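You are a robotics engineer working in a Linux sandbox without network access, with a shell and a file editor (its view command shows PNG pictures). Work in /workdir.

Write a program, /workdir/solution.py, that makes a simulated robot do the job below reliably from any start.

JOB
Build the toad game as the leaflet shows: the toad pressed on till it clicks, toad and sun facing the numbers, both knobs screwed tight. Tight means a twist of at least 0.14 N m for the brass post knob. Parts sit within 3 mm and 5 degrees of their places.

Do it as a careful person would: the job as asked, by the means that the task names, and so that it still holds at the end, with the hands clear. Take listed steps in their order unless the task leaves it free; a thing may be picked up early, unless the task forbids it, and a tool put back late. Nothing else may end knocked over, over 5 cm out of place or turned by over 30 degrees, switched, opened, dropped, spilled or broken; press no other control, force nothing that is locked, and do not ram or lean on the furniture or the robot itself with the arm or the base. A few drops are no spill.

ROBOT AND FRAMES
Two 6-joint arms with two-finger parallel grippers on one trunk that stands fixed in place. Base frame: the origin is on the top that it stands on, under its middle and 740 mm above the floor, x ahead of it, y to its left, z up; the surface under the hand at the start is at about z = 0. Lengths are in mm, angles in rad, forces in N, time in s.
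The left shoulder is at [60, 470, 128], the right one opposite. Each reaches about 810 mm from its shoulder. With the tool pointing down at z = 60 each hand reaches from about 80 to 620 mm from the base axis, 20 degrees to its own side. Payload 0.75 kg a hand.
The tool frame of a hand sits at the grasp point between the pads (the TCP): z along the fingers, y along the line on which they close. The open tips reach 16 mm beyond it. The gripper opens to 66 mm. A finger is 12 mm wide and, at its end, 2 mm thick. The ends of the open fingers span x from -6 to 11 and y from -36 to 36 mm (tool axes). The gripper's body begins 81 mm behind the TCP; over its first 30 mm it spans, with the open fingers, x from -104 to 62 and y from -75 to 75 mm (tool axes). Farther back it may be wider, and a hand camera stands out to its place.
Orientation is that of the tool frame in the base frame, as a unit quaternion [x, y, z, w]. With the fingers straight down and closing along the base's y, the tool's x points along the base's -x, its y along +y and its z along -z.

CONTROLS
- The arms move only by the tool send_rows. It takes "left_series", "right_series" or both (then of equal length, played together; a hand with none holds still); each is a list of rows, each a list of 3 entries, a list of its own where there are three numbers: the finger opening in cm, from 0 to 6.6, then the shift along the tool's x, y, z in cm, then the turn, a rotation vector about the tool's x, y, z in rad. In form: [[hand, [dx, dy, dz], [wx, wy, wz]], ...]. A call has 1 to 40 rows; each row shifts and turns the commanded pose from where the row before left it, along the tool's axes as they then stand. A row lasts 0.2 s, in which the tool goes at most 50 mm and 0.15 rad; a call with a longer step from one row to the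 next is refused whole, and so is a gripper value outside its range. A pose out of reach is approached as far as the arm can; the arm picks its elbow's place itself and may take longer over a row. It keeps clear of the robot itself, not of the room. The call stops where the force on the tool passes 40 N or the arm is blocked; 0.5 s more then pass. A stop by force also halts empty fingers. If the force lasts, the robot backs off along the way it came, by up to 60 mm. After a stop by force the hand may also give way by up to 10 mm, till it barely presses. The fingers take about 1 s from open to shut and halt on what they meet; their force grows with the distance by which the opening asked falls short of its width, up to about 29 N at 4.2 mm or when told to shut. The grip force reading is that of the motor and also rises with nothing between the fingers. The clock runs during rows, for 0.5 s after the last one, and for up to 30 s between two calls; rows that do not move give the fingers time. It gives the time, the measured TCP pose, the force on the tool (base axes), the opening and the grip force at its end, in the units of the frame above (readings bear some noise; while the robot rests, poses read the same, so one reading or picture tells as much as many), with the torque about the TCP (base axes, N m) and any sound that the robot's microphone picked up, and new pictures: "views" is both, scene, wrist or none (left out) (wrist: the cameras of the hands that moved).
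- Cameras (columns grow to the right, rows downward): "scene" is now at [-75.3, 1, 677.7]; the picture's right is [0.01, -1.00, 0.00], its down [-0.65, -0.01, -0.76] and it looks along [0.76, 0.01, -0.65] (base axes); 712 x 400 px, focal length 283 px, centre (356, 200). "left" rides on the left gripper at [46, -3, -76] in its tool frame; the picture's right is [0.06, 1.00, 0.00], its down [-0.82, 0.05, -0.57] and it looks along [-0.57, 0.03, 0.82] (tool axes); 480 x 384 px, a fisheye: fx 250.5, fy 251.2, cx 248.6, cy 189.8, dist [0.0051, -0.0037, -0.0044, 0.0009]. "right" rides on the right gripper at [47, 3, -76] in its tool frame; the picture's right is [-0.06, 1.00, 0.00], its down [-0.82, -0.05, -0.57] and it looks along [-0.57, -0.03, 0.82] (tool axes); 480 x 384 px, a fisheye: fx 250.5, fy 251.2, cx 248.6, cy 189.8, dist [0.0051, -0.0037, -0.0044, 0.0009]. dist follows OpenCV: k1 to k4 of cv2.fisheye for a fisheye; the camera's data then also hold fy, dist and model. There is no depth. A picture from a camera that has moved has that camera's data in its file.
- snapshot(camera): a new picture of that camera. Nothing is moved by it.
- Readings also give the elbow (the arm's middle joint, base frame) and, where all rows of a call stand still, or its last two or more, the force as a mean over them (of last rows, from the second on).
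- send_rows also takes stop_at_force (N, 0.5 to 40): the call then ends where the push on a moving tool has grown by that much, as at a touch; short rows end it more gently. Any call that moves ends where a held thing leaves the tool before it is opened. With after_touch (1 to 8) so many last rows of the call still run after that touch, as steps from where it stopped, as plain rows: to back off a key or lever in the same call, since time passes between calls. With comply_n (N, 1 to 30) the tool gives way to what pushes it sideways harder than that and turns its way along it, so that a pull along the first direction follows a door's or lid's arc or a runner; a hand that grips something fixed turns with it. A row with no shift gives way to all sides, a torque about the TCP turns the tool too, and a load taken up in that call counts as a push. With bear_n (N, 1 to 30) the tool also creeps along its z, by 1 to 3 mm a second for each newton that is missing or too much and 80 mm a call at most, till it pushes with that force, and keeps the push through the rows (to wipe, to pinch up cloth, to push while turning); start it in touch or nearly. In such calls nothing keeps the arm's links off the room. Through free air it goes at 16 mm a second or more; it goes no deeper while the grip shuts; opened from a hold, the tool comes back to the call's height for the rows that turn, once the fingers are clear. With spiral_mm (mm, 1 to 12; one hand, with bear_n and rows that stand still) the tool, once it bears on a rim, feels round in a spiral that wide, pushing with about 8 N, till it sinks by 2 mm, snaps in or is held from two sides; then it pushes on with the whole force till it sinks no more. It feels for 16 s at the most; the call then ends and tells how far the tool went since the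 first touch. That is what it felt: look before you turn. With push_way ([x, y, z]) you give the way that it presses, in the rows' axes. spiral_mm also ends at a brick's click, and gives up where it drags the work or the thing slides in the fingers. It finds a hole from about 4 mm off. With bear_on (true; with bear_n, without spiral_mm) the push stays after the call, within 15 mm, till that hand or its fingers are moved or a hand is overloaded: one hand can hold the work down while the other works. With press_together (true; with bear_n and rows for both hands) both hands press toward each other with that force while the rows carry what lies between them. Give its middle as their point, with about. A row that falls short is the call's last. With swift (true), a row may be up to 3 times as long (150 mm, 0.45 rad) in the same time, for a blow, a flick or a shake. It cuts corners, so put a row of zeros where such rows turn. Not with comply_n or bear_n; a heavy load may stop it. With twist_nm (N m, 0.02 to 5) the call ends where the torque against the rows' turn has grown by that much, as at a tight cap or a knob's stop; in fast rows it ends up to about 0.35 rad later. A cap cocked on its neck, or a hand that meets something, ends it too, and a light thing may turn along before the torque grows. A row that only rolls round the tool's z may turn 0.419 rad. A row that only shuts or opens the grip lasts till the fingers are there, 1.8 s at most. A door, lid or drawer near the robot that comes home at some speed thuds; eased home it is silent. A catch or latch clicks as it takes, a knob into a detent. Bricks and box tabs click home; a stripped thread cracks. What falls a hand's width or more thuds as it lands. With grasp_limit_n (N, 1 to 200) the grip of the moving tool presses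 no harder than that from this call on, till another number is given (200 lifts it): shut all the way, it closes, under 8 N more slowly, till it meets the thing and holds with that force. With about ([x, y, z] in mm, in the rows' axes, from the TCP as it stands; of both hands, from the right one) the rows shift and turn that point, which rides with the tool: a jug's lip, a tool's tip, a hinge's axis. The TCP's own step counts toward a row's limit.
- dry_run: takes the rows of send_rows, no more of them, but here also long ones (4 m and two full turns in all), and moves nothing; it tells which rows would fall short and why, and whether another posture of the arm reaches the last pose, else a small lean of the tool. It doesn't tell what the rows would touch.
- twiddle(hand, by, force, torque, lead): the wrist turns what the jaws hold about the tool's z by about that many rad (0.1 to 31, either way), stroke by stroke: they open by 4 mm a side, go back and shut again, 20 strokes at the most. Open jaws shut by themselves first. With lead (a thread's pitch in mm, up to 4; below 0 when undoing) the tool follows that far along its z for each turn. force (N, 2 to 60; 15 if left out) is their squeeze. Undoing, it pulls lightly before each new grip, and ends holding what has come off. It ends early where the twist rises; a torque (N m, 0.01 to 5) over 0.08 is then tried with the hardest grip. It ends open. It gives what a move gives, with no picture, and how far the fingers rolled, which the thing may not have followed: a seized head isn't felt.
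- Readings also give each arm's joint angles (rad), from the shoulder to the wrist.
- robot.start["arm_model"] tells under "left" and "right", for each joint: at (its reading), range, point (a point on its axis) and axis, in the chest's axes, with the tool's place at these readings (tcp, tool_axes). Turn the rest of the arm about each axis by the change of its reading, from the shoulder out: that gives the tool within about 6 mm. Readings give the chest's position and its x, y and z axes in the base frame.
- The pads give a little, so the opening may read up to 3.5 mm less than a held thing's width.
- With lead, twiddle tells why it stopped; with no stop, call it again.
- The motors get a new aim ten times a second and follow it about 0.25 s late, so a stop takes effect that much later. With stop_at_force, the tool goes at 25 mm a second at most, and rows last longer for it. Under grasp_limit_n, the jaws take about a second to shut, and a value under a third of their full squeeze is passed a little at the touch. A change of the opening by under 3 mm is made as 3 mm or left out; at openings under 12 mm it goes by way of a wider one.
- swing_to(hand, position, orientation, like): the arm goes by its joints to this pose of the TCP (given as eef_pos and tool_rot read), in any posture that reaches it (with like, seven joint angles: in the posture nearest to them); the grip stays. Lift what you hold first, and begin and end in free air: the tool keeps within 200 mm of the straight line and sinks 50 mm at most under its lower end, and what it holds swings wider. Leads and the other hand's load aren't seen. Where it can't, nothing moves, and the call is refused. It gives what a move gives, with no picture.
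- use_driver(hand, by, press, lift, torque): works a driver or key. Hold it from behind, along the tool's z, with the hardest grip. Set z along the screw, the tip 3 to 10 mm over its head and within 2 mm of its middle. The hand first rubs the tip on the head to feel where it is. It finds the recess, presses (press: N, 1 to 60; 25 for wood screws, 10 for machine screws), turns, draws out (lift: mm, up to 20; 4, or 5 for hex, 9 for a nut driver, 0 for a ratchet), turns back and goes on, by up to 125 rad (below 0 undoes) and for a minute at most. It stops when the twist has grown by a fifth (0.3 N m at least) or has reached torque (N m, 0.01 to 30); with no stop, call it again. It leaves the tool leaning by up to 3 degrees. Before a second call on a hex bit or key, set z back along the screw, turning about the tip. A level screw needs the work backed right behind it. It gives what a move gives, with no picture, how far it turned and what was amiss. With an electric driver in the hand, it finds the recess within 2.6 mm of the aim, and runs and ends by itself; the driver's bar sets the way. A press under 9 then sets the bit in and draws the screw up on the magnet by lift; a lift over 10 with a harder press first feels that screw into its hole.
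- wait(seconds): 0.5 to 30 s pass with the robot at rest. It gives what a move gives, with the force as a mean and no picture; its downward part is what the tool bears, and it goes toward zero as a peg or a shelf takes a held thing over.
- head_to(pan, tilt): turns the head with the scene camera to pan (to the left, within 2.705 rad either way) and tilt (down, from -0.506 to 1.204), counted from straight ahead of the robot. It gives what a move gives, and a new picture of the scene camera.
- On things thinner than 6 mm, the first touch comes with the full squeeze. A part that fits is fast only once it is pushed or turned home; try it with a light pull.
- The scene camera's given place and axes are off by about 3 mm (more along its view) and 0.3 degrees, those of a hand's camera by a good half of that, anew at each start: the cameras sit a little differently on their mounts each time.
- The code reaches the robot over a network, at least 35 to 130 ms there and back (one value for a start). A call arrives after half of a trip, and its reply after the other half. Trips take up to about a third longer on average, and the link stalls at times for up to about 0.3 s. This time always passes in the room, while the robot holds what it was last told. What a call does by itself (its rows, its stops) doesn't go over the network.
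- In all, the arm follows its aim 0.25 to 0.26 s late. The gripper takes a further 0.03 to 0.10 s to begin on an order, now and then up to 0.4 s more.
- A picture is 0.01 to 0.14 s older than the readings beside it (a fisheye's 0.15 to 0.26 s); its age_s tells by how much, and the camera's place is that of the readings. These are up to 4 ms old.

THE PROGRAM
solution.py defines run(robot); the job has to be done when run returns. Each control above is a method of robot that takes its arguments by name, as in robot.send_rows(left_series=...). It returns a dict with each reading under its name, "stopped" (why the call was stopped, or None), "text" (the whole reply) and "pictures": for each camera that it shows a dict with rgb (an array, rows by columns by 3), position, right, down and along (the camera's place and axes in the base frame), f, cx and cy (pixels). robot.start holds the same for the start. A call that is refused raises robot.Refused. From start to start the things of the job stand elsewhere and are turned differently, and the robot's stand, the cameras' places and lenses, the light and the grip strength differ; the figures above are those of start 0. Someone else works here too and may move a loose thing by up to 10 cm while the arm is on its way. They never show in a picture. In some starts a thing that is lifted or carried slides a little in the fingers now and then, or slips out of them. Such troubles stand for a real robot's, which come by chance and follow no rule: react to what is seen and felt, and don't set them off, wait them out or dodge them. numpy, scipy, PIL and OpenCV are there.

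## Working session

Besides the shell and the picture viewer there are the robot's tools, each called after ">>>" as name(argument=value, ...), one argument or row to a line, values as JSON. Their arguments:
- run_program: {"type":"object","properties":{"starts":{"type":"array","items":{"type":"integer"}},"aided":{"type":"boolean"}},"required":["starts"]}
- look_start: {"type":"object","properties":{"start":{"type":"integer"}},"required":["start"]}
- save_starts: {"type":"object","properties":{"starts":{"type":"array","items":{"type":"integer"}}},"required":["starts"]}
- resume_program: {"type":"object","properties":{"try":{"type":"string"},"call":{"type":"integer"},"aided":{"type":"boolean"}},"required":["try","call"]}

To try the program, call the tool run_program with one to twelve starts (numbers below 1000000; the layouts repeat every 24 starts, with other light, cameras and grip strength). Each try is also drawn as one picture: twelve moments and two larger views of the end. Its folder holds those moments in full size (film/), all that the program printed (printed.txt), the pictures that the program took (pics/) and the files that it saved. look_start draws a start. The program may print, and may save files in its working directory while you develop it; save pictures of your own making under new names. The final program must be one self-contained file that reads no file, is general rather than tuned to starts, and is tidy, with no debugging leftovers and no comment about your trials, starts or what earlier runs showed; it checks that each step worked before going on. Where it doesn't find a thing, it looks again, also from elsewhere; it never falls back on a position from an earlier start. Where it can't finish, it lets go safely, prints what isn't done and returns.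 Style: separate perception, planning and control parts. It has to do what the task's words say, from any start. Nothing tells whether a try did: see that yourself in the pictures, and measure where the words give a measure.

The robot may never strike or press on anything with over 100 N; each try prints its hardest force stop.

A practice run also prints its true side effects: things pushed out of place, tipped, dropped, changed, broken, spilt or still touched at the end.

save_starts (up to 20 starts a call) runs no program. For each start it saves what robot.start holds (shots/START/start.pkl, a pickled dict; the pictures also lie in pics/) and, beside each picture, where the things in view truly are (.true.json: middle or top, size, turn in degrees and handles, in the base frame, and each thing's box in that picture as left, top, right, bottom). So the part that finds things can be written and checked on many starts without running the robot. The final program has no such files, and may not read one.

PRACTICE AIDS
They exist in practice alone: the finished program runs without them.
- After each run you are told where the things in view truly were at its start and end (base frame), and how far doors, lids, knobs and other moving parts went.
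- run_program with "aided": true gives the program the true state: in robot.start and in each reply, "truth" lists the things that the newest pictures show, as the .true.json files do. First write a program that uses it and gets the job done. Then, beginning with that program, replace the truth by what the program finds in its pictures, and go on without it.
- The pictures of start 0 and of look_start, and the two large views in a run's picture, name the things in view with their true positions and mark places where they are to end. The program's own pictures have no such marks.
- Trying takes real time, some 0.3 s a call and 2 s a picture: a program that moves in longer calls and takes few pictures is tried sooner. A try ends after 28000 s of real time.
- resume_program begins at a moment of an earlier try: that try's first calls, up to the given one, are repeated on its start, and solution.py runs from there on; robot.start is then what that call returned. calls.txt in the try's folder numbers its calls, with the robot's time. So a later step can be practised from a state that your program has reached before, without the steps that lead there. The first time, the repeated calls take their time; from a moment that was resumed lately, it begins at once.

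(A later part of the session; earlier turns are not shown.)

```bash
cd /workdir; md5sum solution.py /tmp/final_v3.py; cat /tmp/chk.py | head -60; cat /tmp/dv.py; ls runs/072_start1019 runs/072_start1019/pics | head -30
cat > /tmp/t072.txt <<'EOF'
1019: toad game cabinet middle [429.0, 9.0, 59.0], turned 91.0 degrees; cream sun board middle [330.0, 7.0, 119.0], turned 91.0 degrees; red side board middle [430.0, -113.0, 93.0], turned 1.0 degrees; red side board middle [427.0, 131.0, 93.0], turned -179.0 degrees; green deck middle [430.0, 10.0, 75.0], turned 91.0 degrees; yellow paddle wheel middle [474.0, 10.0, 84.0], turned 91.0 degrees; chrome bridge middle [474.0, 81.0, 84.0], turned 91.0 degrees; chrome bridge middle [475.0, -59.0, 84.0], turned 91.0 degrees; brass toad middle [403.0, 10.0, 95.0], turned 91.0 degrees; brass post knob middle [330.0, -117.0, 115.0], turned 98.0 degrees; brass post knob middle [327.0, 132.0, 115.0], turned 3.0 degrees
1020: toad game cabinet middle [425.0, 10.0, 59.0], turned 88.0 degrees; cream sun board middle [326.0, 12.0, 119.0], turned 88.0 degrees; red side board middle [429.0, 132.0, 93.0], turned -2.0 degrees; red side board middle [422.0, -112.0, 93.0], turned -2.0 degrees; green deck middle [426.0, 11.0, 75.0], turned 88.0 degrees; yellow paddle wheel middle [471.0, 10.0, 84.0], turned 88.0 degrees; chrome bridge middle [469.0, -61.0, 84.0], turned 88.0 degrees; chrome bridge middle [473.0, 79.0, 84.0], turned 88.0 degrees; brass toad middle [400.0, 12.0, 95.0], turned 88.0 degrees; brass post knob middle [328.0, 138.0, 115.0], turned 96.0 degrees; brass post knob middle [321.0, -111.0, 115.0], turned 51.0 degrees
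1021: toad game cabinet middle [426.0, -46.0, 59.0], turned 90.0 degrees; cream sun board middle [327.0, -47.0, 119.0], turned 90.0 degrees; red side board middle [426.0, 77.0, 93.0], turned -180.0 degrees; red side board middle [427.0, -167.0, 93.0], turned 0.0 degrees; pale divider middle [427.0, -81.0, 33.0], turned 0.0 degrees; green deck middle [427.0, -45.0, 75.0], turned 90.0 degrees; yellow paddle wheel middle [471.0, -45.0, 84.0], turned -90.0 degrees; chrome bridge middle [471.0, -115.0, 84.0], turned 90.0 degrees; chrome bridge middle [472.0, 24.0, 84.0], turned -90.0 degrees; brass toad middle [400.0, -45.0, 95.0], turned 91.0 degrees; brass post knob middle [326.0, -170.0, 115.0], turned -167.0 degrees; brass post knob middle [326.0, 79.0, 115.0], turned 52.0 degrees
1022: toad game cabinet middle [427.0, -42.0, 59.0], turned 90.0 degrees; cream sun board middle [328.0, -42.0, 119.0], turned 90.0 degrees; red side board middle [426.0, -165.0, 93.0], turned 0.0 degrees; red side board middle [427.0, 80.0, 93.0], turned 180.0 degrees; pale divider middle [427.0, -77.0, 33.0], turned 0.0 degrees; green deck middle [428.0, -41.0, 75.0], turned 90.0 degrees; yellow paddle wheel middle [473.0, -40.0, 84.0], turned 90.0 degrees; chrome bridge middle [473.0, -112.0, 84.0], turned 90.0 degrees; chrome bridge middle [474.0, 28.0, 84.0], turned -91.0 degrees; brass toad middle [402.0, -41.0, 95.0], turned 88.0 degrees; brass post knob middle [327.0, 83.0, 115.0], turned -91.0 degrees; brass post knob middle [326.0, -166.0, 115.0], turned 121.0 degrees
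EOF
python3 /tmp/chk.py /tmp/t072.txt
```

```text
63ce96024c0e835702761da67f269a6e  solution.py
63ce96024c0e835702761da67f269a6e  /tmp/final_v3.py
import re,sys,math,numpy as np
# true end lines -> misses from the places, in the cabinet's frame (mm, degrees)
PL={'cream sun board':[(0,99,119,0,360)],'red side board':[(122,0,93,90,180),(-122,0,93,90,180)],'pale divider':[(35,0,33,90,180),(-35,0,33,90,180)],
    'green deck':[(0,0,75,0,360)],'yellow paddle wheel':[(0,-45,84,0,180)],'chrome bridge':[(70,-45,84,0,180),(-70,-45,84,0,180)],
    'brass toad':[(0,26.3,95,0,360)],'brass post knob':[(124.6,101,115,0,0),(-124.6,101,115,0,0)]}
for line in open(sys.argv[1]):
    if ':' not in line: continue
    n,rest=line.split(':',1)
    items=[(m[0].strip(),np.array(eval(m[1])),float(m[2])) for m in re.findall(r'([a-z ]+) middle (\[[^\]]*\]), turned (-?[\d.]+)',rest)]
    c=next(i for i in items if 'cabinet' in i[0]); kn=[i[1] for i in items if 'knob' in i[0]]
    a=math.radians(c[2]); R=np.array([[math.cos(a),math.sin(a)],[-math.sin(a),math.cos(a)]]); worst=(0,''); wa=(0,''); cnt={}
    for k,p,t in items:
        if k in PL:
            l=np.r_[R@(p-c[1])[:2],p[2]]; cnt[k.split()[-1]]=cnt.get(k.split()[-1],0)+1
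            d,pl=min((np.linalg.norm(l-q[:3]),q) for q in PL[k]); da=abs((t-c[2]-pl[3]+pl[4]/2)%pl[4]-pl[4]/2) if pl[4] else 0
            worst=max(worst,(round(d,1),k)); wa=max(wa,(da,k))
    print(n,'worst mm',worst,'worst deg',wa,cnt)
import cv2,glob,sys,numpy as np
ims=[]
for a in sys.argv[1:]:
    run,n=a.split(':'); n=int(n); num=lambda f:int(f.split('/')[-1].split('_')[0])
    fs=sorted((f for f in glob.glob(f'/workdir/runs/{run}/pics/*.png') if num(f)<n and 'scene' not in f),key=num)[-2:]
    for f in fs:
        im=(255*(cv2.imread(f)/255.)**0.7).astype(np.uint8); cv2.putText(im,run+' '+f.split('/')[-1][:-4],(4,16),0,0.55,(0,255,0),2); ims.append(im)
cv2.imwrite('/workdir/view/a.png',np.vstack([np.hstack(ims[i:i+4]) for i in range(0,len(ims),4)]))
runs/072_start1019:
calls.txt
film
film.png
pics
printed.txt
solution.py

runs/072_start1019/pics:
000_left.json
000_left.png
000_right.json
000_right.png
000_scene.json
000_scene.png
001_scene.json
001_scene.png
003_scene.json
003_scene.png
008_left.json
008_left.png
013_left.json
013_left.png
017_left.json
017_left.png
021_left.json
021_left.png
025_left.json
025_left.png
030_right.json
1019 worst mm (np.float64(1.7), 'chrome bridge') worst deg (0.0, 'yellow paddle wheel') {'board': 3, 'deck': 1, 'wheel': 1, 'bridge': 2, 'toad': 1, 'knob': 2}
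1020 worst mm (np.float64(1.9), 'yellow paddle wheel') worst deg (0.0, 'yellow paddle wheel') {'board': 3, 'deck': 1, 'wheel': 1, 'bridge': 2, 'toad': 1, 'knob': 2}
1021 worst mm (np.float64(1.4), 'red side board') worst deg (1.0, 'brass toad') {'board': 3, 'divider': 1, 'deck': 1, 'wheel': 1, 'bridge': 2, 'toad': 1, 'knob': 2}
1022 worst mm (np.float64(2.2), 'yellow paddle wheel') worst deg (2.0, 'brass toad') {'board': 3, 'divider': 1, 'deck': 1, 'wheel': 1, 'bridge': 2, 'toad': 1, 'knob': 2}
```

View /workdir/runs/072_start1022/film.png

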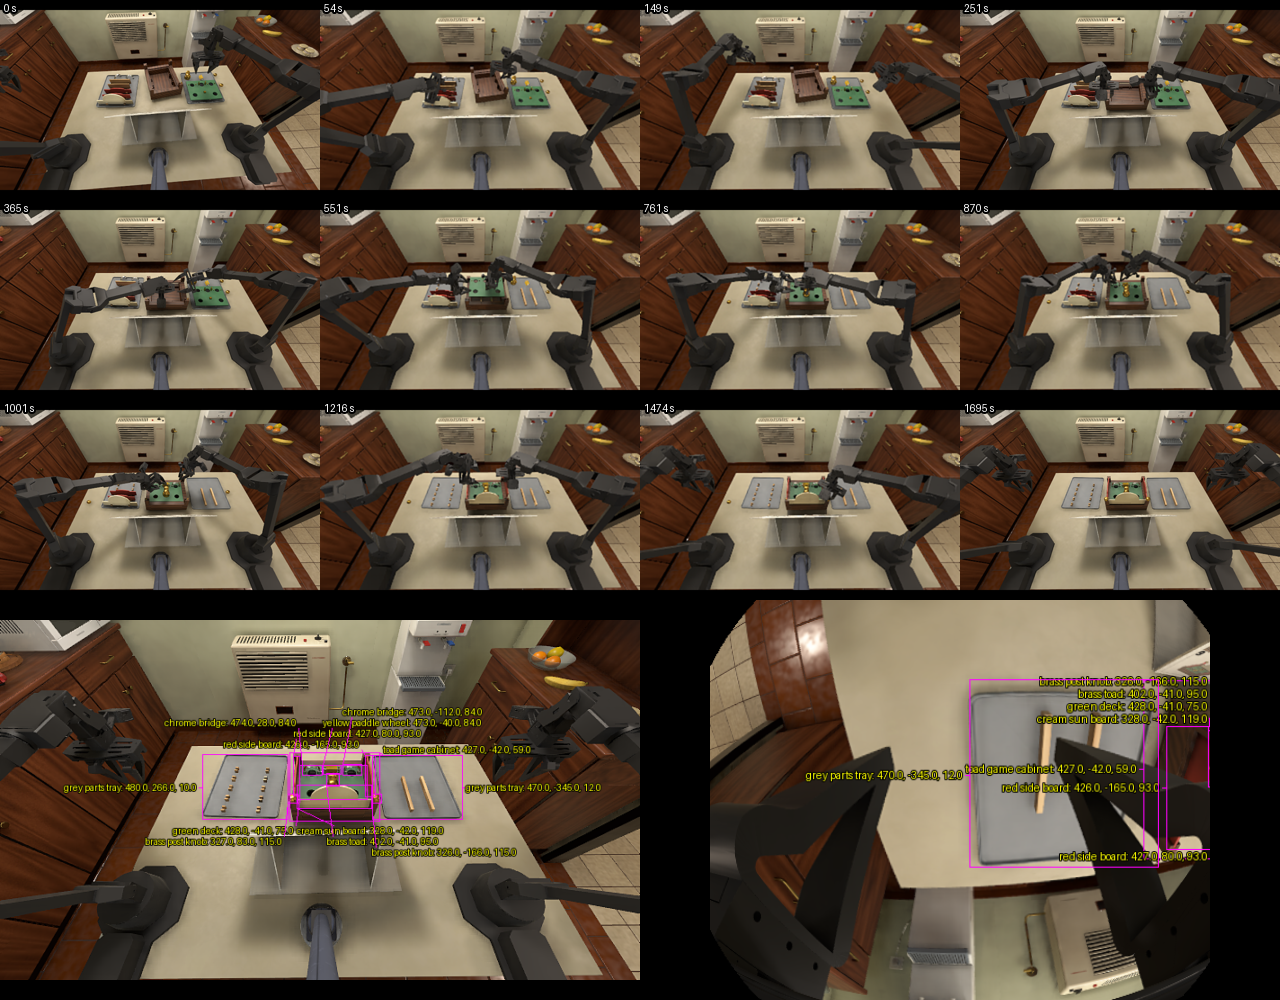

